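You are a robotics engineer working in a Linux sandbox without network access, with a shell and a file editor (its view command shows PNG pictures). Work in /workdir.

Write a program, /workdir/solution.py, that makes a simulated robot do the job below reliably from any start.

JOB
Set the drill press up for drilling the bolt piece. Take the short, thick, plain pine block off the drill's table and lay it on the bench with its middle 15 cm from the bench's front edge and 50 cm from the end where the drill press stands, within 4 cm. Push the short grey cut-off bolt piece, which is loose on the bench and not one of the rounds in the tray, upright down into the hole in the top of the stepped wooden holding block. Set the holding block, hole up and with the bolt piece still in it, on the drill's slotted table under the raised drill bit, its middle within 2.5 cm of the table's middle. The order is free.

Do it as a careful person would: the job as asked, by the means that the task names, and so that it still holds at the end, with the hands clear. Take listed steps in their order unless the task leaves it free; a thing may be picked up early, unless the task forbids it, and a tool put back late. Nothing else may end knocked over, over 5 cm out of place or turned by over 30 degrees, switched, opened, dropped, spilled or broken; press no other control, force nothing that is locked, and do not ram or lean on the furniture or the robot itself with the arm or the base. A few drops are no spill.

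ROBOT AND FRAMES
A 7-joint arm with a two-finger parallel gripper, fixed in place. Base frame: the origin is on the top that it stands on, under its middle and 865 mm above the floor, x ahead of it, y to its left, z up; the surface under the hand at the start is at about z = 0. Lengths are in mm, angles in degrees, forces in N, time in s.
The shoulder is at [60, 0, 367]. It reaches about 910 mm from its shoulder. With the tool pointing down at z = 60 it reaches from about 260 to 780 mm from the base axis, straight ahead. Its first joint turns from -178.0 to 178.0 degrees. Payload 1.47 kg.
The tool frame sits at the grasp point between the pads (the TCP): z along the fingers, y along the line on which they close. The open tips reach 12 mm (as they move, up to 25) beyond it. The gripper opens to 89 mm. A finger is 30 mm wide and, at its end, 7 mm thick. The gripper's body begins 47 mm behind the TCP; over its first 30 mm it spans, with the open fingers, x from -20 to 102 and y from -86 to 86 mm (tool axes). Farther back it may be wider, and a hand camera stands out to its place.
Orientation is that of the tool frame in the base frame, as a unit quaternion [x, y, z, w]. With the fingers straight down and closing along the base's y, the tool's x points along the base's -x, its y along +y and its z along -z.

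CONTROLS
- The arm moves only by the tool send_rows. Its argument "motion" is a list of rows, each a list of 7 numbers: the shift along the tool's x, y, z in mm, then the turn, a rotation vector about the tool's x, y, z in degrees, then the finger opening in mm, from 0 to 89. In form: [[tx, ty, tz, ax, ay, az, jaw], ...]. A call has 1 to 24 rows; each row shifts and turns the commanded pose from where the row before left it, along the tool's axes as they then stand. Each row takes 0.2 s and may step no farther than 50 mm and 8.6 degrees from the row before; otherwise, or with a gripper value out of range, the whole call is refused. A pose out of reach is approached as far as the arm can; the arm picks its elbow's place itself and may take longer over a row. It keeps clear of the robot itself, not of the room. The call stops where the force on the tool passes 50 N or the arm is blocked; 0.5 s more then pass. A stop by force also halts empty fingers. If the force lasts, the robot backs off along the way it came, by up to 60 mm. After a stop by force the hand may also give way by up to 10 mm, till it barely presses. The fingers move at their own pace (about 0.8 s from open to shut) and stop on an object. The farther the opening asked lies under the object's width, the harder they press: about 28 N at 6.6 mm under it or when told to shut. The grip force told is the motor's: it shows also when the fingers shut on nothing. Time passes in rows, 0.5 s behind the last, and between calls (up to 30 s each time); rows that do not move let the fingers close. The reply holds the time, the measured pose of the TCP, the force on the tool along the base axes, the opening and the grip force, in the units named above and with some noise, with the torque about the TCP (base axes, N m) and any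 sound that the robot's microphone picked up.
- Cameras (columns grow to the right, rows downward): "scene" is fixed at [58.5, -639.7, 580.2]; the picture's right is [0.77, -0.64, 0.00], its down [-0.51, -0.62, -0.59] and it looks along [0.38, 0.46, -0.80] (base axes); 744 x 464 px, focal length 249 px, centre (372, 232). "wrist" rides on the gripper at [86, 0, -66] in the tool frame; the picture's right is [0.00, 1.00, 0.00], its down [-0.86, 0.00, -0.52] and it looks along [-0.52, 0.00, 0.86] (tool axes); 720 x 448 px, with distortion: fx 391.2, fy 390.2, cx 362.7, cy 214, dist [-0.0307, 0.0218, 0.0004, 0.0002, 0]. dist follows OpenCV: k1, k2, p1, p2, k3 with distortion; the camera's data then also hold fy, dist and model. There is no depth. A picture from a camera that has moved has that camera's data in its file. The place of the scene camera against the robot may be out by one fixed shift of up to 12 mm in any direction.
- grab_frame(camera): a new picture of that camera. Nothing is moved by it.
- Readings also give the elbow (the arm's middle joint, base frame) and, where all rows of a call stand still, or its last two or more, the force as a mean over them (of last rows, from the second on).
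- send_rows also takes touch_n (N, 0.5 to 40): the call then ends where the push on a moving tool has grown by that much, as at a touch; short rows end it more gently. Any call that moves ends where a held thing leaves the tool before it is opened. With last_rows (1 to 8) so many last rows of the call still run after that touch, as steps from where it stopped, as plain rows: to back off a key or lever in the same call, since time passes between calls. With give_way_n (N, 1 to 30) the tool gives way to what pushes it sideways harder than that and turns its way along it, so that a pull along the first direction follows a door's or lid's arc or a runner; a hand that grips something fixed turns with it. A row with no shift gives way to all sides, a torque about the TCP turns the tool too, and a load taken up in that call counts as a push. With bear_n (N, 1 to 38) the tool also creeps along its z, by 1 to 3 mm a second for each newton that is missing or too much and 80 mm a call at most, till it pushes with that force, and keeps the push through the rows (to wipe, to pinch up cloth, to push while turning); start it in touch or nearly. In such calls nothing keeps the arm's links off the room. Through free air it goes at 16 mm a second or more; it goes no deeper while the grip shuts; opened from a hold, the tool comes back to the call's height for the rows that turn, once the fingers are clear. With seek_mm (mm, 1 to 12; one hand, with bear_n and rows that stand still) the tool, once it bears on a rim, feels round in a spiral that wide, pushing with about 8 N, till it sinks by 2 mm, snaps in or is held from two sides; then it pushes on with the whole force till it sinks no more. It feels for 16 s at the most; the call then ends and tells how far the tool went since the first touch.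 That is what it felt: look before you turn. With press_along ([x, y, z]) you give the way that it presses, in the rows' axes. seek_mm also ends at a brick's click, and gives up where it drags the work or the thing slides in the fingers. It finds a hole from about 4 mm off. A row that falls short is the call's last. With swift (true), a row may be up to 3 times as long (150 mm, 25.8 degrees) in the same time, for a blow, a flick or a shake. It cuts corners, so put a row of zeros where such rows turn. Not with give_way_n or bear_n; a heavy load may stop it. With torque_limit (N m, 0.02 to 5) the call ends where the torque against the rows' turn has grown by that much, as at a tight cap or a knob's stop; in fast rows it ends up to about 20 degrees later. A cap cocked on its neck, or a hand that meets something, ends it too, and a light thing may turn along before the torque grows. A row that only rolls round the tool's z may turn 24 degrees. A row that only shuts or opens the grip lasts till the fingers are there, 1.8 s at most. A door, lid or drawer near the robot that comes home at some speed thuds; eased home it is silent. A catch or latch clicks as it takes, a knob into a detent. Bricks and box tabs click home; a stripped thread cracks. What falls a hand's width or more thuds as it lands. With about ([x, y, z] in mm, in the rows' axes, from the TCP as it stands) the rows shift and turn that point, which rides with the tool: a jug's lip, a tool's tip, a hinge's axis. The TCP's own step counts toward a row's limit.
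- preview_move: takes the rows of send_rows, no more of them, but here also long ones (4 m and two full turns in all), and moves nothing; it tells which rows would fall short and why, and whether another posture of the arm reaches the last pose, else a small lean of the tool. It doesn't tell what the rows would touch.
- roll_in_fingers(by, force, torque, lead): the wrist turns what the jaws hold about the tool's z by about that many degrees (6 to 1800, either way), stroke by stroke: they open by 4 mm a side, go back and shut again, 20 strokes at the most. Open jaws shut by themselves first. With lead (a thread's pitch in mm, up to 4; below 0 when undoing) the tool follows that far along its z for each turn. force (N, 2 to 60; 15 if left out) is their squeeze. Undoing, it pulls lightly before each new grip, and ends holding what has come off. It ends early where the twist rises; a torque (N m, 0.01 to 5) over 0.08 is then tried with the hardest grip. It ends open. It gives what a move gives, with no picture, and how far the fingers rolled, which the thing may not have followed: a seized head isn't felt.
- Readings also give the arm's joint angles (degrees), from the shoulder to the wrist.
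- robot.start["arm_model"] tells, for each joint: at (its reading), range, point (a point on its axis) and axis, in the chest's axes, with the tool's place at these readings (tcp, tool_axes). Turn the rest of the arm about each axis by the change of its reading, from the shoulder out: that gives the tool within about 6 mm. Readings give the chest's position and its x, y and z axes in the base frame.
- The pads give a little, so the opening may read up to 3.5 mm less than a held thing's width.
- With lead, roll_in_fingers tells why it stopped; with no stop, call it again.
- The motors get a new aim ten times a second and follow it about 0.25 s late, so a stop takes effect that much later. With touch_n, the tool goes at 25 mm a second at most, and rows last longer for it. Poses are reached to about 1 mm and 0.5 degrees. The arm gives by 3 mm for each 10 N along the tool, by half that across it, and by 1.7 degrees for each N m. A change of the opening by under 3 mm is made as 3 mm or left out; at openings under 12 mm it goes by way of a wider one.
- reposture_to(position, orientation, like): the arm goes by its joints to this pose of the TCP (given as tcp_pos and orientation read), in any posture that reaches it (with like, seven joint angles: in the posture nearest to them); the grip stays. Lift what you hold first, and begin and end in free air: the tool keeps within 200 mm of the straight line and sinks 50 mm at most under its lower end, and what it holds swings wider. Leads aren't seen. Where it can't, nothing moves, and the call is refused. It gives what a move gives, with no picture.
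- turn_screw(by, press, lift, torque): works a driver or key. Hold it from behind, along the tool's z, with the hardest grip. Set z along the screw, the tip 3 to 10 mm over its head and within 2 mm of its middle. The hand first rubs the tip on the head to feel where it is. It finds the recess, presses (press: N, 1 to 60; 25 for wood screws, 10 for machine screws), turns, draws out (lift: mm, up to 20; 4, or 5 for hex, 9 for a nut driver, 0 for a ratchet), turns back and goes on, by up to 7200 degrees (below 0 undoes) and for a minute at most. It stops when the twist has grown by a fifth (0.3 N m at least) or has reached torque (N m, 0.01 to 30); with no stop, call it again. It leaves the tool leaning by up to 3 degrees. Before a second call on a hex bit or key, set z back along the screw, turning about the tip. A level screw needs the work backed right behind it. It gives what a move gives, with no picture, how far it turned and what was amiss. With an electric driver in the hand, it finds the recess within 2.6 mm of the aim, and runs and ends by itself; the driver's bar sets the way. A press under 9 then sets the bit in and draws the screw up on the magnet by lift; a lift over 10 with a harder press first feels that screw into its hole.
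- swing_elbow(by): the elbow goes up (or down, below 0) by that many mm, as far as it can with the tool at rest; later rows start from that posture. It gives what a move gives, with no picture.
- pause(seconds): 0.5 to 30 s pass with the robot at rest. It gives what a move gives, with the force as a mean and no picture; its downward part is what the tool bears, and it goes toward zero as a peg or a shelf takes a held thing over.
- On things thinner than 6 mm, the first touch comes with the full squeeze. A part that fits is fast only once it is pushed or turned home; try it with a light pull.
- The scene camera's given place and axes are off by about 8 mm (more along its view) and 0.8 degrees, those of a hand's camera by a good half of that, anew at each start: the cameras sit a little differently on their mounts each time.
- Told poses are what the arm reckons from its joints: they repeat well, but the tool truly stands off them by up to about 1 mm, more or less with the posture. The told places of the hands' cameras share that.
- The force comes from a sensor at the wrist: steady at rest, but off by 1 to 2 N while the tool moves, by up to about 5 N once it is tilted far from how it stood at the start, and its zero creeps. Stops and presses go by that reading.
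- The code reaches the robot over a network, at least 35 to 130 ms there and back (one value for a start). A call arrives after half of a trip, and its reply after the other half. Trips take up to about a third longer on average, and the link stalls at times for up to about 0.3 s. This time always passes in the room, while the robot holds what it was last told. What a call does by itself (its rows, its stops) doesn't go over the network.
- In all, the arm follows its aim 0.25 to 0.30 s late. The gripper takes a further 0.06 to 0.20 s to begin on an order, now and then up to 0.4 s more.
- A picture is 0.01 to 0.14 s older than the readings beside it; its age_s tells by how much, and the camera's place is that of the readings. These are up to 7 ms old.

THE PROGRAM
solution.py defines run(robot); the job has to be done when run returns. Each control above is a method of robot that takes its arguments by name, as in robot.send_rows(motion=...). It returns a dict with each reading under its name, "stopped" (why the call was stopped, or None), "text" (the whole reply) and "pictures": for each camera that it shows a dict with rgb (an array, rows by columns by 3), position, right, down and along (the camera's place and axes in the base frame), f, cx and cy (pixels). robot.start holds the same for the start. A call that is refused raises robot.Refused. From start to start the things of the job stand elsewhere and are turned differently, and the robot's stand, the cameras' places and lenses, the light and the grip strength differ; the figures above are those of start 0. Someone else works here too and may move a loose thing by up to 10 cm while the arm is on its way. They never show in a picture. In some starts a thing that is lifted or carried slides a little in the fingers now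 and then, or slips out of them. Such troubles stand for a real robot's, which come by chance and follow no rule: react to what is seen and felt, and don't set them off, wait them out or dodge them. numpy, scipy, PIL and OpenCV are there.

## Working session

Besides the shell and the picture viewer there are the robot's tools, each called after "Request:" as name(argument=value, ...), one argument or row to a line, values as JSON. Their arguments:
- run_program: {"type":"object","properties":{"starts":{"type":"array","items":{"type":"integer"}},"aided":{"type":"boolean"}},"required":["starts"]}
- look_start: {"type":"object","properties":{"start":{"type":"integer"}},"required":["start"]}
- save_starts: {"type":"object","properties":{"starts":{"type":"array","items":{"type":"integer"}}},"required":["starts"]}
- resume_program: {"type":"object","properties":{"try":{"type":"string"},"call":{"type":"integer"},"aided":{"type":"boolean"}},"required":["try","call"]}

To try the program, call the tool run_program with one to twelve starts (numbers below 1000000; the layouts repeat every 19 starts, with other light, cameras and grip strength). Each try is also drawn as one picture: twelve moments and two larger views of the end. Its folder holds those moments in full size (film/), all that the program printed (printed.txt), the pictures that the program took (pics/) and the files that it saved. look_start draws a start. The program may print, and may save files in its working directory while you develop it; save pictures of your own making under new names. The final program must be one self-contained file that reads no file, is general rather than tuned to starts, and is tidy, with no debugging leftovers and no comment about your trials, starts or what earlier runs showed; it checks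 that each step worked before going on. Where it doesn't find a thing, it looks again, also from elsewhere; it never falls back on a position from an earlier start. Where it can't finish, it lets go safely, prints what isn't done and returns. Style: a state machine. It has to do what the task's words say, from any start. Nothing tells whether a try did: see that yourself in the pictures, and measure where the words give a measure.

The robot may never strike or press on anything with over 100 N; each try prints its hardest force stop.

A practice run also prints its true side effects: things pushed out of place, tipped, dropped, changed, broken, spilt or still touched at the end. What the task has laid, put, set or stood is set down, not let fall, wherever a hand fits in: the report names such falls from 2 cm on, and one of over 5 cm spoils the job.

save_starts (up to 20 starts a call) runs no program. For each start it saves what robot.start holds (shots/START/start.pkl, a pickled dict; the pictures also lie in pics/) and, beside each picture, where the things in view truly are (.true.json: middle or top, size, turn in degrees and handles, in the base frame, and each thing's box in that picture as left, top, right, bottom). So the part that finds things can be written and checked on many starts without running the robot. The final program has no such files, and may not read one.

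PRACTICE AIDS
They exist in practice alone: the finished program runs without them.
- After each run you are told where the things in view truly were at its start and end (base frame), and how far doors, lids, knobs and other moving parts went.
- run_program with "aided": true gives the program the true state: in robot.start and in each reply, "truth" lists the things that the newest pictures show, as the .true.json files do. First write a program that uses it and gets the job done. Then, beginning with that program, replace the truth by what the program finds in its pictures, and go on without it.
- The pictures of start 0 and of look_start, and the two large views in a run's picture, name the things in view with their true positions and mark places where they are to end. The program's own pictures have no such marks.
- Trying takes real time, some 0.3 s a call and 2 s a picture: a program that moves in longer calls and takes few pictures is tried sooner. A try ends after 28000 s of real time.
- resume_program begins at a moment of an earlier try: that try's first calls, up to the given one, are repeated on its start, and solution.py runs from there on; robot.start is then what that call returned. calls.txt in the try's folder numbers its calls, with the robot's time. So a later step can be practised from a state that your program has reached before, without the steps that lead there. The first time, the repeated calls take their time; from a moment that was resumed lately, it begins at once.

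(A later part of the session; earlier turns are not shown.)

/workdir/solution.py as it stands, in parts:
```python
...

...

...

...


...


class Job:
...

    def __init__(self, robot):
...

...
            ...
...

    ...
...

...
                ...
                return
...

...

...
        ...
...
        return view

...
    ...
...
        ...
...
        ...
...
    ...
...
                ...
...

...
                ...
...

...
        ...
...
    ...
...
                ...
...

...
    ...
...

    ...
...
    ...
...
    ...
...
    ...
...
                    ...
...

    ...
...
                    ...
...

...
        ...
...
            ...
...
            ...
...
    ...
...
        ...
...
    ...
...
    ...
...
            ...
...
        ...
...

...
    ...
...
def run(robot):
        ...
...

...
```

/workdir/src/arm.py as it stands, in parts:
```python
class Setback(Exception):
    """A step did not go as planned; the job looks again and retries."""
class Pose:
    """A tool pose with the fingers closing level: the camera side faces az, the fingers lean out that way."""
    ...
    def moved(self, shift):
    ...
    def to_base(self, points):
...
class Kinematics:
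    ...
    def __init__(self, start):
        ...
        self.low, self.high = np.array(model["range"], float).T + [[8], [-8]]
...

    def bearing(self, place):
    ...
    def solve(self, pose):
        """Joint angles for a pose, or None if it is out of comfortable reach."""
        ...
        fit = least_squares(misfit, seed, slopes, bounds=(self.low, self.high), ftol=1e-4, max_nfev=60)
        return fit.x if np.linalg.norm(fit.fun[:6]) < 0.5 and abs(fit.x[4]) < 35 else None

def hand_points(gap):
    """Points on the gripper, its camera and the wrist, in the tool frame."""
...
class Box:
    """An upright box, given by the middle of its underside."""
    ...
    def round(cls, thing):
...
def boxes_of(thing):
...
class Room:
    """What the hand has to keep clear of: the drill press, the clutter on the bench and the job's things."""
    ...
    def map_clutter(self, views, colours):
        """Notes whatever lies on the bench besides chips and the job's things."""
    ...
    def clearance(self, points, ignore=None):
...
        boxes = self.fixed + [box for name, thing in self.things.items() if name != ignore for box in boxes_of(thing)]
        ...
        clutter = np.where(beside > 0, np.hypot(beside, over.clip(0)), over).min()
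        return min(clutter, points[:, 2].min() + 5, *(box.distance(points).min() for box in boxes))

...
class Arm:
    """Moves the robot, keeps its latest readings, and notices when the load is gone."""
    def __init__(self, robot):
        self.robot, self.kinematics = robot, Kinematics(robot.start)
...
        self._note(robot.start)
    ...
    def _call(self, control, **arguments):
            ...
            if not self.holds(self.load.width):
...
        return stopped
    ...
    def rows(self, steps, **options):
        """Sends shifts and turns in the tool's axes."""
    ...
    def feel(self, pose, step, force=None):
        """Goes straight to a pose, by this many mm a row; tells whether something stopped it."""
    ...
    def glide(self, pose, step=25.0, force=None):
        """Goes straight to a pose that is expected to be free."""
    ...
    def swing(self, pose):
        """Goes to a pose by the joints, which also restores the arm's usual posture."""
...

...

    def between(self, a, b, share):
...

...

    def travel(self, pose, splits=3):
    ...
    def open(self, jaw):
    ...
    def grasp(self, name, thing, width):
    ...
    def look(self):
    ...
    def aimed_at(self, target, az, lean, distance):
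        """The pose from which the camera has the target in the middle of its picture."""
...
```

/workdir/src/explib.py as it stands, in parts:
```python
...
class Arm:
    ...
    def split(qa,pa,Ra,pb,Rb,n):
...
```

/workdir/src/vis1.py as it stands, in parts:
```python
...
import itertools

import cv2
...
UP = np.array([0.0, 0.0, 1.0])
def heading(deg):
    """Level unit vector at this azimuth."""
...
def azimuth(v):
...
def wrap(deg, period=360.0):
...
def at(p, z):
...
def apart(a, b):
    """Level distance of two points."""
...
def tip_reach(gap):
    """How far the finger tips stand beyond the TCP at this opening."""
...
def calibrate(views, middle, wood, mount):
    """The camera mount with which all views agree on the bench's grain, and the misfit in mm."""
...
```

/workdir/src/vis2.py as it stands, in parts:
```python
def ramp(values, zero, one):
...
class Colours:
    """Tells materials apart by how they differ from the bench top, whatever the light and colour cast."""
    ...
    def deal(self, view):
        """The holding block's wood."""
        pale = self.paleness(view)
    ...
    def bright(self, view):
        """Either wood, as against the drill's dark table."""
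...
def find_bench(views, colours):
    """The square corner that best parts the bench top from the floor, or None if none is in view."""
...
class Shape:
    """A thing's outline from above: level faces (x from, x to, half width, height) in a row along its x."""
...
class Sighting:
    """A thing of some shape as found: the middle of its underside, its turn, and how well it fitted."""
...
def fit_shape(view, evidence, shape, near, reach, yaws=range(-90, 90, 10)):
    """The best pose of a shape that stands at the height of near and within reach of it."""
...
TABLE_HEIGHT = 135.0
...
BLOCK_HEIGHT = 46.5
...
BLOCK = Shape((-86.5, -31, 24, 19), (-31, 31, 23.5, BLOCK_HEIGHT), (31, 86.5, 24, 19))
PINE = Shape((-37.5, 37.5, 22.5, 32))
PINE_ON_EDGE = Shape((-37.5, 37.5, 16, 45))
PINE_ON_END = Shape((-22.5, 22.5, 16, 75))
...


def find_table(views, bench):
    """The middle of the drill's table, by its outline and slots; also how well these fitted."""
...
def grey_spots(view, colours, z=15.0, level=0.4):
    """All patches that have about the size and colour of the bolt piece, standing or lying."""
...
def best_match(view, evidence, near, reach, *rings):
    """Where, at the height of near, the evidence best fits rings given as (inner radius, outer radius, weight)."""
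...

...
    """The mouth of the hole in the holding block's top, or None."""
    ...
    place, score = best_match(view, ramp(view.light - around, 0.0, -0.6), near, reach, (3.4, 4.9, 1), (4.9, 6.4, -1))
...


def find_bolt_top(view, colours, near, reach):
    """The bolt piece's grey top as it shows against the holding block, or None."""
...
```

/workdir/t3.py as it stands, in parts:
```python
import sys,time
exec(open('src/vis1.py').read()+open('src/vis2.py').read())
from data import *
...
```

```bash
cd /workdir && python - <<'EOF'
s=open('src/arm.py').read()
s=s.replace("self.low[3], self.high[3] = 42, 162","self.low[3], self.high[3] = 42, 168")
s=s.replace("if np.linalg.norm(fit.fun[:6]) < 0.5 else None","if np.linalg.norm(fit.fun[:6]) < 0.5 and abs(fit.x[4]) < 35 else None")
s=s.replace('''        """The least distance of these points from anything but the bench top and the named thing."""''','''        """The least distance of these points from anything but the named thing; the bench top may be skimmed."""''')
s=s.replace("return min(clutter, *(box","return min(clutter, points[:, 2].min() + 5, *(box")
s=s.replace('''    def between(self, a, b, share):
        """The pose part of the way from a to b, turning the way that the wrist can."""
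        twists = [wrap(p.az - self.kinematics.bearing(p.tcp)) for p in (a, b)]
        tcp = a.tcp + share * (b.tcp - a.tcp)
        return Pose(tcp, self.kinematics.bearing(tcp) + np.interp(share, (0, 1), twists), np.interp(share, (0, 1), (a.lean, b.lean)))
''','''    def turn(self, a, b):
        """The turn about the vertical from pose a to pose b, taken the way that the wrist can."""
        bearings = [self.kinematics.bearing(p.tcp) for p in (a, b)]
        return bearings[1] + wrap(b.az - bearings[1]) - bearings[0] - wrap(a.az - bearings[0])

    def between(self, a, b, share):
        return Pose(a.tcp + share * (b.tcp - a.tcp), a.az + share * self.turn(a, b), a.lean + share * (b.lean - a.lean))

    def creep(self, pose):
        """Goes straight to a pose, slowly enough to stop at a touch."""
        start, parts = self.pose, int(abs(self.turn(self.pose, pose)) / 45) + 1
        for part in range(1, parts + 1):
            self.glide(self.between(start, pose, part / parts), 10.0, 12)
''')
open('src/arm.py','w').write(s)
s=open('src/vis2.py').read()
s=s.replace("BOLT_RADIUS, BOLT_LENGTH, BOLT_SHANK = 5.0, 26.6, 16.0\n","BOLT_WIDTH, BOLT_LENGTH = 9.7, 26.6\nBOLT_CAP = 23.0            # height of the middle of a standing bolt piece's grey top\nSEATED_HEIGHT = 49.6       # of the bolt piece's top when it is home in the holding block\n")
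s=s.replace("PINE_ON_END = Shape((-22.5, 22.5, 16, 75))\n","PINE_ON_END = Shape((-22.5, 22.5, 16, 75))\nBOLT = Shape((-5, 5, 5, BOLT_LENGTH))\nBOLT_LYING = Shape((-BOLT_LENGTH / 2, BOLT_LENGTH / 2, 5, BOLT_WIDTH))\n")
s=s.replace('''def find_hole(view, near, reach):''','''def find_hole(view, colours, near, reach):''').replace('''    return place if score > 0.33 else None''','''    _, wood = best_match(view, colours.deal(view), place, 0.5, (5.4, 6.6, 1))
    return place if score > 0.33 and wood > 0.6 else None''')
open('src/vis2.py','w').write(s)
EOF
cat > src/job.py <<'EOF'


THE_BOLT, THE_PINE, THE_BLOCK = "bolt piece", "pine block", "holding block"
PINE_GOAL = (-500.0, 150.0)
INSERTION_TILT = 15.0
TWISTS = (0, 25, -25, 50, -50, 75, -75, 100, -100, 125, -125, 150, -150)
GOALS = {THE_BOLT: "the bolt piece is not in the holding block's hole",
         THE_PINE: "the pine block does not lie at its place on the bench",
         THE_BLOCK: "the holding block does not stand on the middle of the drill's table"}


class Transfer:
    """A planned move of a thing: the poses at which it is gripped and let go, and the state that follows the grip."""

    def __init__(self, name, width, grip, goal, then):
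        self.name, self.width, self.grip, self.goal, self.then = name, width, grip, goal, then
        self.opening = min(width + 22, 89)


def on_table(place):
    return place[2] > TABLE_HEIGHT - 10


def hover(pose):
    """The pose from which a grip is approached."""
    return pose.moved(20 * UP - 60 * pose.out if on_table(pose.tcp) else 40 * UP)


class Job:
    """The state machine: each state is a method that returns the next state."""

    def __init__(self, robot):
        self.arm = Arm(robot)
        self.bearing = self.arm.kinematics.bearing
        self.colours = self.bench = self.table = self.room = self.transfer = None
        self.done, self.last_seen, self.visits = set(), {}, collections.Counter()

    def run(self):
        state = self.survey
        while state:
            self.visits[state.__name__] += 1
            if self.visits[state.__name__] > 12:
                break
            try:
                state = state()
            except Setback as setback:
                print(f"{state.__name__}: {setback}")
                state = self.recover

    # ---- getting about

    def clearance(self, pose, gap=None, ignore=None):
        points = hand_points(self.arm.gap if gap is None else gap)
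        if self.arm.load:
            points = np.concatenate([points, self.arm.load.points])
        return self.room.clearance(pose.to_base(points), ignore)

    def feasible(self, poses, gap=None, ignore=None, margin=3.0):
        return (all(abs(wrap(p.az - self.bearing(p.tcp))) < 160 and self.clearance(p, gap, ignore) >= margin for p in poses)
                and all(self.arm.kinematics.solve(p) is not None for p in poses))

    def leg(self, a, b):
        """The cost of the straight way between two poses, and the least clearance on it."""
        length = np.linalg.norm(b.tcp - a.tcp) + abs(self.arm.turn(a, b)) + abs(b.lean - a.lean)
        shares = np.linspace(0, 1, int(length / 12) + 2)
        room = np.array([self.clearance(self.arm.between(a, b, share)) for share in shares])
        return length * np.mean(1 + 2 * ramp(room, 28, 8) + 10 * (6 - room).clip(0)) + 20, room.min()

    def go(self, goal):
        """Goes to a pose the straight way or, where that is tight, over the top and back from the drill press."""
        arm, start = self.arm, self.arm.pose
        reach = [self.bench.local(p.tcp)[0] for p in (start, goal)]
        routes = [[goal]]
        if self.leg(start, goal)[1] < 25 or not self.feasible([arm.between(start, goal, 0.5)]):
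            for rise, back, level in itertools.product((0, 40, 100), (0, 50, 110, 180), (0, 1)):
                top = max(start.tcp[2], goal.tcp[2])
                routes.append([p.moved((rise + level * (top - p.tcp[2])) * UP + min(0, max(reach) - back - u) * self.bench.u)
                               for p, u in zip((start, goal), reach)] + [goal])
            for share, (a, b) in itertools.product((0.3, 0.6, 0.9), ((start, goal), (goal, start))):
                turned = arm.between(a, b, share)
                routes.append([Pose(arm.between(a, b, 0.2).tcp + 30 * UP, turned.az, turned.lean), goal])
        legs = [[(a, b, *self.leg(a, b)) for a, b in zip([start] + route, route)] for route in routes]
        least = min(1.0, self.clearance(start) - 3, self.clearance(goal) - 3)
        for route in sorted(legs, key=lambda route: sum(cost for _, _, cost, _ in route)):
            if all(room >= least and self.feasible([b, arm.between(a, b, 0.5)], margin=least) for a, b, _, room in route):
                for a, b, cost, room in route:
                    if cost > 21:
                        (arm.travel if room >= 25 else arm.creep)(b)
                return
        raise Setback("there is no clear way")

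    def view_of(self, target, distance, leans=(31, 20, 42, 10, 55, 0), az=None):
        """Takes a picture of a place, from straight above if the arm can."""
        for lean, twist in itertools.product(leans, TWISTS[:7]):
            pose = self.arm.aimed_at(target, (self.bearing(target) if az is None else az) + twist, lean, distance)
            if self.feasible([pose], margin=20):
                self.go(pose)
                return self.arm.look()
        return None

    def view_of_table(self, side=10):
        view = self.view_of(self.table + 16 * UP, 270, (62, 56, 68), self.bench.yaw + side)
        if view is None:
            raise Setback("the drill's table cannot be looked at")
        return view

    def search(self, name):
        """Pictures of the bench: where the thing was last, then everywhere within reach."""
        places = [self.bench.place(u, v) for u, v in ((-300, 180), (-300, 480), (-540, 200), (-520, 480), (-130, 150))]
        for place in ([at(self.last_seen[name], 0)] if name in self.last_seen else []) + places:
            view = self.view_of(place, 330)
            if view is not None:
                yield view, place

    def note(self, name, thing):
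        self.room.things[name], self.last_seen[name] = thing, thing.middle
        return thing

    def on_bench(self, place):
        u, v, _ = self.bench.local(place)
        return -700 < u < 0 < v < 680

    def back_off(self):
        self.arm.glide(self.arm.pose.moved(-55 * self.arm.tool[:, 2]), 10.0, 12)

    def next_search(self):
        searches = {THE_BOLT: self.find_bolt, THE_PINE: self.find_pine, THE_BLOCK: self.find_block}
        return next((state for name, state in searches.items() if name not in self.done), None)

    # ---- finding the way round

    def survey(self):
        """Finds the bench, calibrates the camera on its grain, then finds the drill's table and the loose things."""
        arm, views, bench = self.arm, [], None
        shoulder = arm.kinematics.points[0]
        arm.open(89)
        for az in (-45, 0, -90, 45, 90, -135, 135):
            if bench is None or len(views) < 2:
                arm.swing(Pose(at(shoulder, 420) + 440 * heading(az), az, 50))
                views.append(arm.look())
                bench = find_bench(views, Colours(views))
        if bench is None:
            raise Setback("the bench's corner is not in view")
        for place, twist, lean, distance in (((-120, 450, 100), 0, 60, 430), ((-320, 450, 0), 0, 35, 340), ((-310, 300, 0), 80, 0, 360),
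                                             ((-290, 250, 0), 0, 50, 280), ((-310, 250, 0), -80, 0, 360), ((-400, 180, 0), 0, 15, 380)):
            target = bench.place(*place)
            poses = (arm.aimed_at(target, self.bearing(target) + twist, lean + more, distance) for more in (0, -8, 8, -16, 16, -24))
            pose = next((p for p in poses if arm.kinematics.solve(p) is not None), None)
            if pose:
                arm.swing(pose)
                views.append(arm.look())
        self.colours = colours = Colours(views)
        for _ in range(2):
            arm.mount, matches, misfit = calibrate(views, bench.place(-330, 300), colours.warmth, arm.mount)
        self.bench = find_bench(views, colours) or bench
        self.table, fit = find_table(views, self.bench)
        if matches < 60 or misfit > 1.0 or fit < 0.38:
            raise Setback("the pictures of the bench and the drill's table do not agree")
        self.room = Room(self.bench, self.table, shoulder)
        block = max((fit_shape(v, colours.deal(v), BLOCK, self.bench.place(-330, 300), 330) for v in views[-5:]), key=lambda s: s.score)
        if block.score > 0.55:
            self.note(THE_BLOCK, block)
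        places = [spot.place(BOLT_CAP) for view in views for spot in grey_spots(view, colours) if spot.alone]
        places = [place for place in places if self.on_bench(place)]
        if places:
            self.note(THE_BOLT, Sighting(BOLT, at(max(places, key=lambda p: sum(apart(p, q) < 6 for q in places)), 0), 0))
        self.room.map_clutter(views, colours)
        return self.next_search()

    def locate_block(self):
        """Finds the holding block anew; returns it and the picture that shows it."""
        if on_table(self.last_seen.get(THE_BLOCK, UP)):
            for side in (10, 35):
                view = self.view_of_table(side)
                block = fit_shape(view, self.colours.bright(view), BLOCK, self.table, 100)
                if block.score > 0.5:
                    return self.note(THE_BLOCK, block), view
        for view, place in self.search(THE_BLOCK):
            block = fit_shape(view, self.colours.deal(view), BLOCK, place, 260)
            if block.score > 0.4 and apart(block.middle, place) > 50:
                view = self.view_of(block.middle, 330) or view
                block = fit_shape(view, self.colours.deal(view), BLOCK, block.middle, 120)
            if block.score > 0.55:
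                return self.note(THE_BLOCK, block), view
        raise Setback("the holding block is not to be seen")

    def locate_pine(self):
        def best_fit(view, evidence, near, reach):
            return max((fit_shape(view, evidence, shape, near, reach) for shape in (PINE, PINE_ON_EDGE, PINE_ON_END)), key=lambda s: s.score)

        if on_table(self.last_seen.get(THE_PINE, self.table)):
            for side in (10, 35):
                view = self.view_of_table(side)
                pine = best_fit(view, self.colours.bright(view), self.table, 90)
                if pine.score > 0.6:
                    return self.note(THE_PINE, pine)
        for view, place in self.search(THE_PINE):
            pine = best_fit(view, self.colours.pine(view), place, 260)
            if pine.score > 0.6:
                return self.note(THE_PINE, pine)
        raise Setback("the pine block is not to be seen")

    def sight_again(self, name):
        """Checks from close by that a thing is still where it was, and takes its place more exactly."""
        thing, view = self.room.things[name], self.arm.look()
        if name == THE_BOLT:
            height = thing.middle[2] + (BOLT_CAP if thing.shape is BOLT else BOLT_WIDTH / 2)
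            spot = self.spot_near(view, at(thing.middle, height), 12)
            seen = spot and Sighting(thing.shape, at(spot.place(height), thing.middle[2]), thing.yaw)
        else:
            evidence = self.colours.bright if on_table(thing.middle) else self.colours.pine if name == THE_PINE else self.colours.deal
            seen = fit_shape(view, evidence(view), thing.shape, thing.middle, 110, thing.yaw + np.arange(-50, 51, 10))
        if not seen or seen.score < 0.4:
            raise Setback(f"the {name} is no longer where it was")
        self.note(name, seen)
        if apart(seen.middle, thing.middle) > 7 or abs(seen.yaw - thing.yaw) > 6:
            raise Setback(f"the {name} has moved")
        return seen.middle - thing.middle

    # ---- picking up and putting down

    def choose(self, transfers):
        """Settles on the first transfer that the arm can reach and has room for."""
        for t in transfers:
            poses = [t.grip, hover(t.grip)] + ([t.goal, hover(t.goal)] if t.goal else [])
            if self.feasible(poses, t.opening, t.name):
                self.transfer = t
                return self.pick_up
        raise Setback("there is no room for a grip")

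    def free_places(self, name, shape, places, yaws):
        """Those of the places and turns at which a thing would lie well on the bench and clear of the others."""
        for place, yaw in itertools.product(places, yaws):
            outline = Box(place, yaw, shape.size).points()
            local = self.bench.local(outline)
            if self.room.clearance(outline + 10 * UP, name) > 10 and local[:, 0].max() < -10 and local[:, 1].min() > 10:
                yield place, yaw

    def places_near(self, place):
        places = [self.bench.place(u, v) for u in range(-440, -190, 40) for v in range(100, 430, 40)]
        return sorted(places, key=lambda p: apart(p, place))

    def pick_up(self):
        arm, t = self.arm, self.transfer
        arm.open(t.opening)
        self.go(hover(t.grip))
        grip = t.grip.moved(self.sight_again(t.name))
        arm.glide(hover(grip))
        arm.glide(grip, 5.0, 8)
        self.sight_again(t.name)
        arm.grasp(t.name, self.room.things[t.name], t.width)
        del self.room.things[t.name]
        if not on_table(grip.tcp):
            arm.glide(hover(grip), 10.0)
        elif t.name == THE_PINE:
            arm.glide(grip.moved(10 * UP), 5.0)
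        return t.then

    def lower(self, depth, force=8):
        """Lowers the load until it rests."""
        if not self.arm.feel(self.arm.pose.moved(-depth * UP), 2.0, force):
            raise Setback("nothing was felt under the load")

    def release(self):
        arm, load = self.arm, self.arm.load
        self.last_seen[load.name] = arm.pose.to_base(load.middle)
        arm.open(load.width + 22)
        self.back_off()

    def put_down(self):
        goal = self.transfer.goal
        self.go(goal.moved(55 * UP))
        if not self.arm.feel(goal.moved(8 * UP), 5.0, 6):
            self.lower(25)
        self.release()
        return self.next_search()

    def recover(self):
        """After a setback: goes on with what is in the hand, or frees the hand and looks for the thing again."""
        if self.room is None:
            return self.survey if self.visits["survey"] < 3 else None
        if self.arm.load:
            return self.transfer.then
        if self.arm.dropped:
            name, place = self.arm.dropped
            self.last_seen[name], self.arm.dropped = place, None
        if self.arm.jaw == 0:
            self.arm.open(self.arm.gap + 22)
        if self.clearance(self.arm.pose) < 60:
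            self.back_off()
        return self.next_search()

    # ---- the bolt piece

    def support(self, place):
        """The height of what lies under a place: one of the holding block's steps, or the bench."""
        steps = boxes_of(self.room.things[THE_BLOCK]) if THE_BLOCK in self.room.things else []
        return max([2 * box.half[2] for box in steps if box.distance(at(place, 1)) < 0] + [0.0])

    def spot_near(self, view, place, reach):
        spots = [s for level in (0.4, 0.55) for s in grey_spots(view, self.colours, place[2], level)]
        return next((s for s in spots if apart(s.place(place[2]), place) < reach), None)

    def inspect(self, place):
        """Looks at a grey spot from two sides; returns the bolt piece if height and shape are its own."""
        above = self.view_of(place, 190)
        first = above and self.spot_near(above, place, 16)
        aslant = first and self.view_of(place, 190, [lean for lean in (5, 57, -5, 65) if abs(lean - self.arm.pose.lean) > 20])
        second = aslant and self.spot_near(aslant, first.place(place[2]), 16)
        if not second:
            return None
        height = min(np.arange(-5, 80, 0.5), key=lambda z: apart(first.place(z), second.place(z)))
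        place = first.place(height)
        floor = self.support(place)
        if abs(height - floor - BOLT_CAP) < 6 and first.length < 16:
            return Sighting(BOLT, at(place, floor), 0)
        return None

    def find_bolt(self):
        if THE_BLOCK not in self.room.things or self.visits["find_bolt"] > 1:
            self.locate_block()
        for view, place in self.search(THE_BOLT):
            spots = [s.place(15) for s in grey_spots(view, self.colours) if s.alone]
            for spot in sorted(filter(self.on_bench, spots), key=lambda p: apart(p, place))[:3]:
                bolt = self.inspect(spot)
                if bolt:
                    return self.choose(self.bolt_transfers(self.note(THE_BOLT, bolt)))
        raise Setback("the bolt piece is not to be seen")

    def insertion_azimuth(self, hole, lean):
        for twist in TWISTS:
            az = self.bearing(hole) + twist
            poses = [Pose(hole + rise * UP, az, lean + tilt, (0, 0, 25)) for tilt, rise in ((0, 22), (INSERTION_TILT, 32))]
            if self.feasible(poses, 20, THE_BLOCK, 8):
                return az
        return None

    def bolt_transfers(self, bolt):
        """Grips on the top of the standing bolt piece that leave its shank free and also suit the hole."""
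        hole = at(self.room.things[THE_BLOCK].middle, BLOCK_HEIGHT)
        for lean in (0, 10, -10, 20, -20, 30, -30, 38, 45):
            if self.insertion_azimuth(hole, lean) is not None:
                for twist in TWISTS:
                    grip = Pose(bolt.middle + (16 - abs(lean) / 15) * UP, self.bearing(bolt.middle) + twist, lean, (-lean / 3.2, 0, 25))
                    if self.clearance(grip, 32, THE_BOLT) > 7:
                        yield Transfer(THE_BOLT, BOLT_WIDTH, grip, None, self.insert_bolt)

    def insert_bolt(self):
        """Dips the edge of the tilted bolt piece into the hole, draws it to the hole's wall and rights it there."""
        arm, foot, lean = self.arm, self.arm.load.middle * (1, 0, 1), self.arm.load.lean
        attempt = self.visits["insert_bolt"] - 1
        block = self.locate_block()[0] if attempt else self.room.things[THE_BLOCK]
        hole = at(block.middle, BLOCK_HEIGHT)
        az = self.insertion_azimuth(hole, lean)
        if az is None:
            raise Setback("the hole is out of reach with this grip")
        out, aside = heading(az), heading(az + 90)
        self.go(Pose(hole - 18 * out + 27 * UP, az, lean + INSERTION_TILT, foot))
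        for reach, offset in ((18, 10 * UP - 13 * out), (5, 7 * UP + 4 * out)):
            hole = find_hole(arm.look(), self.colours, hole, reach)
            if hole is None:
                raise Setback("the hole is not where the holding block was")
            arm.glide(Pose(hole + offset, az, lean + INSERTION_TILT, foot), 4.0, 6)
        for _ in range(3):
            error = (hole - arm.pose.to_base(foot)) @ aside
            if abs(error) > 0.35:
                arm.rows([np.r_[error * aside @ arm.tool, 0, 0, 0]])
        arm.feel(arm.pose.moved(-12 * UP), 1.0, 2)
        arm.rows([np.r_[-0.7 * out @ arm.tool, 0, 0, 0]] * 11, bear_n=3, press_along=(-UP @ arm.tool).tolist())
        shank = -UP @ Pose(hole, az, lean).axes
        arm.rows([(0, 0, 0, 0, -INSERTION_TILT / 8, 0)] * 8 + [np.zeros(6)] * 3, bear_n=3, about=foot.tolist(), press_along=shank.tolist())
        place = arm.pose.to_base(foot)
        if place[2] > BLOCK_HEIGHT - 10:
            arm.feel(arm.pose.moved((BLOCK_HEIGHT - 11 - place[2]) * UP), 1.0, 8)
            place = arm.pose.to_base(foot)
        if place[2] > BLOCK_HEIGHT - 5:
            arm.glide(arm.pose.moved(25 * UP), 4.0)
            raise Setback("the bolt piece did not go into the hole")
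        self.last_seen[THE_BOLT] = place
        arm.open(18)
        arm.glide(arm.pose.moved(25 * UP), 5.0)
        return self.press_bolt

    def press_bolt(self):
        """Pushes the bolt piece home with the shut fingers, then checks it by its height and by sight."""
        arm, top = self.arm, at(self.last_seen[THE_BOLT], SEATED_HEIGHT)
        arm.open(0)
        for az, lean in itertools.product([arm.pose.az] + [self.bearing(top) + twist for twist in TWISTS], (0, 10, 20, 30)):
            tip = (-12 if lean else 0, 0, 25)
            pose = Pose(top + 27 * UP, az, lean, tip)
            if self.feasible([pose, pose.moved(-27 * UP)], ignore=THE_BLOCK):
                break
        self.go(pose)
        for force in (10, 38):
            arm.feel(pose.moved(-40 * UP), 1.5, force)
            home = arm.pose.to_base(tip)[2] < SEATED_HEIGHT + 1.5
            if home:
                break
        arm.glide(pose.moved(10 * UP), 8.0)
        if not (home and self.bolt_shows(*self.locate_block())):
            raise Setback("the bolt piece is not home in the hole")
        self.done.add(THE_BOLT)
        return self.next_search()

    def bolt_shows(self, block, view):
        return find_bolt_top(view, self.colours, block.middle + (SEATED_HEIGHT - 1) * UP, 10) is not None

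    # ---- the two blocks

    def box_transfers(self, name, grips, goals, then):
        """Transfers of a block to any of the goals; grips are (lean, finger tips' distance before its middle, their height)."""
        thing, goals = self.room.things[name], list(goals)
        turns = sorted((0, 180, 90, 270), key=lambda t: (t % 180, abs(wrap(thing.yaw + t - self.bearing(thing.middle)))))
        for turn, (lean, back, height) in itertools.product(turns, grips):
            width = thing.shape.size[0 if turn % 180 else 1]

            def pose(middle, az):
                return Pose(middle - back * heading(az) + height * UP, az, lean, (0, 0, tip_reach(width)))

            grip = pose(thing.middle, thing.yaw + turn)
            if width < 78 and self.feasible([grip, hover(grip)], min(width + 22, 89), name):
                yield from (Transfer(name, width, grip, pose(*goal), then) for goal in goals)

    def find_pine(self):
        pine, goal = self.locate_pine(), self.bench.place(*PINE_GOAL)
        if pine.shape is PINE and apart(pine.middle, goal) < 28:
            self.done.add(THE_PINE)
            return self.next_search()
        places = [goal] + [goal + r * heading(a) for r in (11, 22) for a in range(0, 360, 45)]
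        goals = self.free_places(THE_PINE, PINE, places, self.bench.yaw + np.array([90, 110, 70, 130, -90, -120, 45, 0]))
        if on_table(pine.middle):
            grips = [(lean, back, 18) for lean, back in ((57, 6), (62, 2), (57, 14), (66, 6), (62, 18), (70, 10), (70, 22), (75, 24))]
        else:
            grips = [(lean, 0, 16) for lean in (0, 15, 30, 45, 57)]
        return self.choose(self.box_transfers(THE_PINE, grips, goals, self.put_down))

    def find_block(self):
        block, view = self.locate_block()
        if not self.bolt_shows(block, view):
            self.done.discard(THE_BOLT)
            raise Setback("the bolt piece does not show in the hole")
        if on_table(block.middle) and apart(block.middle, self.table) < 14:
            self.done.add(THE_BLOCK)
            self.done.discard(THE_PINE)
            return self.find_pine
        grips = [(57, 5, 28), (61, 2, 29), (53, 12, 29), (57, 14, 30), (65, 2, 32)]
        goals = [(self.table, self.bench.yaw + turn) for turn in (0, 8, -8, 16)]
        return self.choose(self.box_transfers(THE_BLOCK, grips, goals, self.set_on_table))

    def set_on_table(self):
        """Brings the holding block in high, feels for the table short of the bit, and slips it under the bit."""
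        arm, goal = self.arm, self.transfer.goal
        if apart(arm.tcp, goal.tcp) > 70:
            height = 12 + 10 * min(self.visits["set_on_table"], 2)
            self.go(goal.moved(height * UP - 195 * goal.out))
            arm.glide(goal.moved(height * UP - 48 * goal.out), 7.0, 6)
            self.lower(height + 10, 10)
        rest = arm.tcp[2]
        for _ in range(2):
            if arm.tcp[2] < rest + 3:
                arm.glide(arm.pose.moved((rest + 4 - arm.tcp[2]) * UP), 2.0)
        arm.feel(goal.moved((arm.tcp[2] - goal.tcp[2]) * UP), 3.0, 6)
        self.lower(15, 6)
        self.release()
        return self.find_block

    # ---- the end

    def let_go(self):
        """Sets down whatever is still held, and takes the hand away from it."""
        if self.arm.load:
            self.lower(self.arm.tcp[2])
            self.release()


def run(robot):
    job = Job(robot)
    for step in (job.run, job.let_go):
        try:
            step()
        except (Setback, robot.Refused) as trouble:
            print(f"stopped: {trouble}")
    undone = [text for name, text in GOALS.items() if name not in job.done]
    print("Not done: " + "; ".join(undone) if undone else "The drill press is set up.")
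EOF
python - <<'EOF'
s=open('/workdir/src/arm.py').read()
s=s.replace('''                name, self.load = self.load.name, None
                raise Setback(f"the {name} slipped out of the fingers")''','''                self.dropped, self.load = (self.load.name, self.pose.to_base(self.load.middle)), None
                raise Setback(f"the {self.dropped[0]} slipped out of the fingers")''')
s=s.replace("self.jaw, self.load, self.mount = 89.0, None, np.zeros(6)","self.jaw, self.load, self.dropped, self.mount = 89.0, None, None, np.zeros(6)")
open('/workdir/src/arm.py','w').write(s)
s=open('/workdir/src/vis1.py').read()
s=s.replace("import itertools\n","import collections\nimport itertools\n",1).replace(", diff_step=None","")
open('/workdir/src/vis1.py','w').write(s)
EOF
cat > src/dev.py <<'EOF'


# ---------------- dev only
import pickle, traceback, builtins, time
np.set_printoptions(precision=1, suppress=True, linewidth=200)
_run = run
class _Spy:
    def __init__(s, r):
        s._r = r; s.start = r.start; s.Refused = r.Refused; s.log = []; s.out = open('trace.txt', 'w'); s.job = None; s.T = {}; s.n = 0
    def w(s, *a): builtins.print(*a, file=s.out, flush=True)
    def loc(s, p): return s.job.bench.local(p) if s.job and s.job.bench else np.array(p)
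    def __getattr__(s, name):
        def f(**k):
            s.n += 1
            try: d = getattr(s._r, name)(**k)
            except s.Refused as e:
                s.log.append((name, k, str(e))); s.w(s.n, name, 'REFUSED', str(e)[:150], k.get('position'), np.array(k.get('like', [0]))); raise
            s.log.append((name, k, d))
            if name == 'grab_frame':
                o = ''
                for t in d.get('truth', []):
                    if t['name'] in ('pine packer', 'cut-off bolt piece', 'split holding block'):
                        o += ' %s %s y%.0f t%.0f' % (t['name'][:3], s.loc(t['centre']), t.get('yaw', 0), t.get('tilt', 0))
                    s.T[t['name']] = t
                s.w(s.n, 'PIC', o)
            elif name != 'pause':
                R = Rotation.from_quat(d['orientation']).as_matrix()
                s.w(s.n, name[:4], len(k.get('motion', [])), {a: b for a, b in k.items() if a in ('touch_n', 'bear_n')} or '', 't%.0f' % d['t'], s.loc(d['tcp_pos']), 'az%.0f l%.0f' % (wrap(azimuth(R[:, 1]) + 90), np.degrees(np.arctan2(R[2, 0], -R[2, 2]))),
                    'F', np.array(d['force']), 'g', d['finger_gap'], d['grasp_force'], np.round(d['joint angles']).astype(int), (d['stopped'] or '')[:70])
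            return d
        return f
def run(robot):
    global print
    spy = _Spy(robot)
    print = lambda *a: (builtins.print(*a), spy.w('!!', *a))
    def wrapm(name):
        m = getattr(Job, name)
        def g(self, *a, **k):
            spy.job = self
            if name == 'note': spy.w('   note', a[0], spy.loc(a[1].middle), 'y%.1f s%.2f' % (a[1].yaw, a[1].score), a[1].shape.size)
            else: spy.w('==', name)
            r = m(self, *a, **k)
            if name == 'survey': spy.w('   mount', self.arm.mount.round(2).tolist(), 'bench', self.bench.corner, self.bench.yaw, 'table', spy.loc(self.table))
            return r
        g.__name__ = name; setattr(Job, name, g)
    for n in 'survey note pick_up put_down recover find_bolt insert_bolt press_bolt find_pine find_block set_on_table let_go'.split(): wrapm(n)
    global find_hole
    fh = find_hole
    def find_hole(v, *a):
        r = fh(v, *a); t = spy.T.get('holding block bore')
        spy.w('   hole', r if r is None else (spy.loc(r), 'err(out,aside)', t and (r - t['top']) @ np.c_[heading(spy.job.arm.pose.az), heading(spy.job.arm.pose.az + 90)])); return r
    try: _run(spy)
    except Exception: spy.w(traceback.format_exc()); builtins.print(traceback.format_exc()[-600:])
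    finally: pickle.dump((robot.start, spy.log), open('log.pkl', 'wb'))
EOF
cat > build.sh <<'EOF'
#!/bin/bash
# build.sh [dev] [extra]
cd /workdir; cat src/vis1.py src/vis2.py src/arm.py src/job.py > solution.py
for f in "$@"; do cat src/$f.py >> solution.py; done
python -m py_compile solution.py && wc -l solution.py
EOF
chmod +x build.sh; ./build.sh dev
```

```text
1228 solution.py
```

Request:
run_program(
  starts=[5],
  aided=true,
)

```text
start 5: the program ran to its end; ended at 196 s after 119 calls; force stops 0; side effects: none; picture: runs/007_start5/film.png
truly, at the start (base frame, mm): pine packer middle [764.0, -367.0, 151.0], turned -45.0 degrees; workbench top [184.0, 240.0, 0.0], turned -45.0 degrees; cut-off bolt piece middle [530.0, -147.0, 14.0], turned 165.0 degrees; holding block bore top [435.0, -385.0, 23.0], turned -45.0 degrees; split holding block middle [432.0, -381.0, 23.0], turned -45.0 degrees; top of the drill table top [778.0, -353.0, 135.0], turned -45.0 degrees; quill lock lever middle [716.0, -348.0, 407.0], turned to 90.0 degrees (shut 0.0, open 90.0); start button middle [733.0, -394.0, 424.0], slid to -0.0 (shut 0.0, open 4.0); clamp screw middle [443.0, -209.0, 13.0], turned to -0.0 degrees (shut -6120.0, open 10440.0); clamp pad middle [376.0, -142.0, 12.0], slid to 0.0 (shut -34.0, open 58.0); speed dial middle [742.0, -413.0, 454.0], turned to -0.0 degrees (shut 0.0, open 220.0); stop button middle [762.0, -419.0, 424.0], slid to -0.0 (shut 0.0, open 4.0); rusty screw clamp middle [394.0, -108.0, 12.0], turned -45.0 degrees; chuck collar middle [787.0, -360.0, 350.0], turned to -0.0 degrees (shut 0.0, open 360.0); chuck sleeve middle [787.0, -360.0, 326.0], turned to 0.0 degrees (shut -290.0, open 700.0);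 9.5 mm drill bit middle [787.0, -360.0, 260.0], turned -45.0 degrees
truly, at the end (base frame, mm): pine packer middle [270.0, -266.0, 16.0], turned 65.0 degrees; cut-off bolt piece middle [437.0, -388.0, 36.0], turned 157.0 degrees; holding block bore top [437.0, -388.0, 23.0], turned -45.0 degrees; split holding block middle [433.0, -384.0, 23.0], turned -45.0 degrees; top of the drill table top [778.0, -353.0, 135.0], turned -45.0 degrees; clamp screw middle [443.0, -209.0, 13.0], turned to -0.0 degrees (shut -6120.0, open 10440.0); right bench drawer middle [411.0, -339.0, -122.0], slid to 0.0 (shut 0.0, open 340.0); rusty screw clamp middle [394.0, -108.0, 12.0], turned -45.0 degrees; aluminium round middle [644.0, -173.0, 9.0], turned 57.0 degrees; steel round middle [578.0, -97.0, 9.0], turned 70.0 degrees; stock tray middle [629.0, -120.0, 8.0], turned -45.0 degrees; brass round middle [625.0, -112.0, 9.0], turned 115.0 degrees; steel round middle [608.0, -86.0, 9.0], turned 30.0 degrees; aluminium round middle [681.0, -144.0, 9.0], turned 145.0 degrees; brass round middle [663.0, -117.0, 9.0], turned 37.0 degrees; thread tap middle [403.0, 57.0, 9.0], turned 35.0 degrees
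truly, parts that move: quill lock lever turns from 0 (shut) to 90 (open) degrees: 90 at the start, 90 to 90 on the way, 90 at the end; start button slides from 0 (shut) to 4 (open) mm: -0 at the start, -0 to -0 on the way, -0 at the end; clamp screw turns from -6120 (shut) to 10440 (open) degrees: -0 at the start, -0 to -0 on the way, -0 at the end; clamp pad slides from -34 (shut) to 58 (open) mm: 0 at the start, 0 to 0 on the way, 0 at the end; speed dial turns from 0 (shut) to 220 (open) degrees: -0 at the start, -0 to -0 on the way, -0 at the end; stop button slides from 0 (shut) to 4 (open) mm: -0 at the start, -0 to -0 on the way, -0 at the end; chuck collar turns from 0 (shut) to 360 (open) degrees: -0 at the start, -0 to -0 on the way, -0 at the end; chuck sleeve turns from -290 (shut) to 700 (open) degrees: 0 at the start, 0 to 0 on the way, 0 at the end
set_on_table: there is no clear way
set_on_table: there is no clear way
set_on_table: there is no clear way
set_on_table: there is no clear way
set_on_table: there is no clear way
set_on_table: there is no clear way
set_on_table: there is no clear way
set_on_table: there is no clear way
set_on_table: there is no clear way
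set_on_table: there is no clear way
set_on_table: there is no clear way
set_on_table: there is no clear way
Not done: the holding block does not stand on the middle of the drill's table
```

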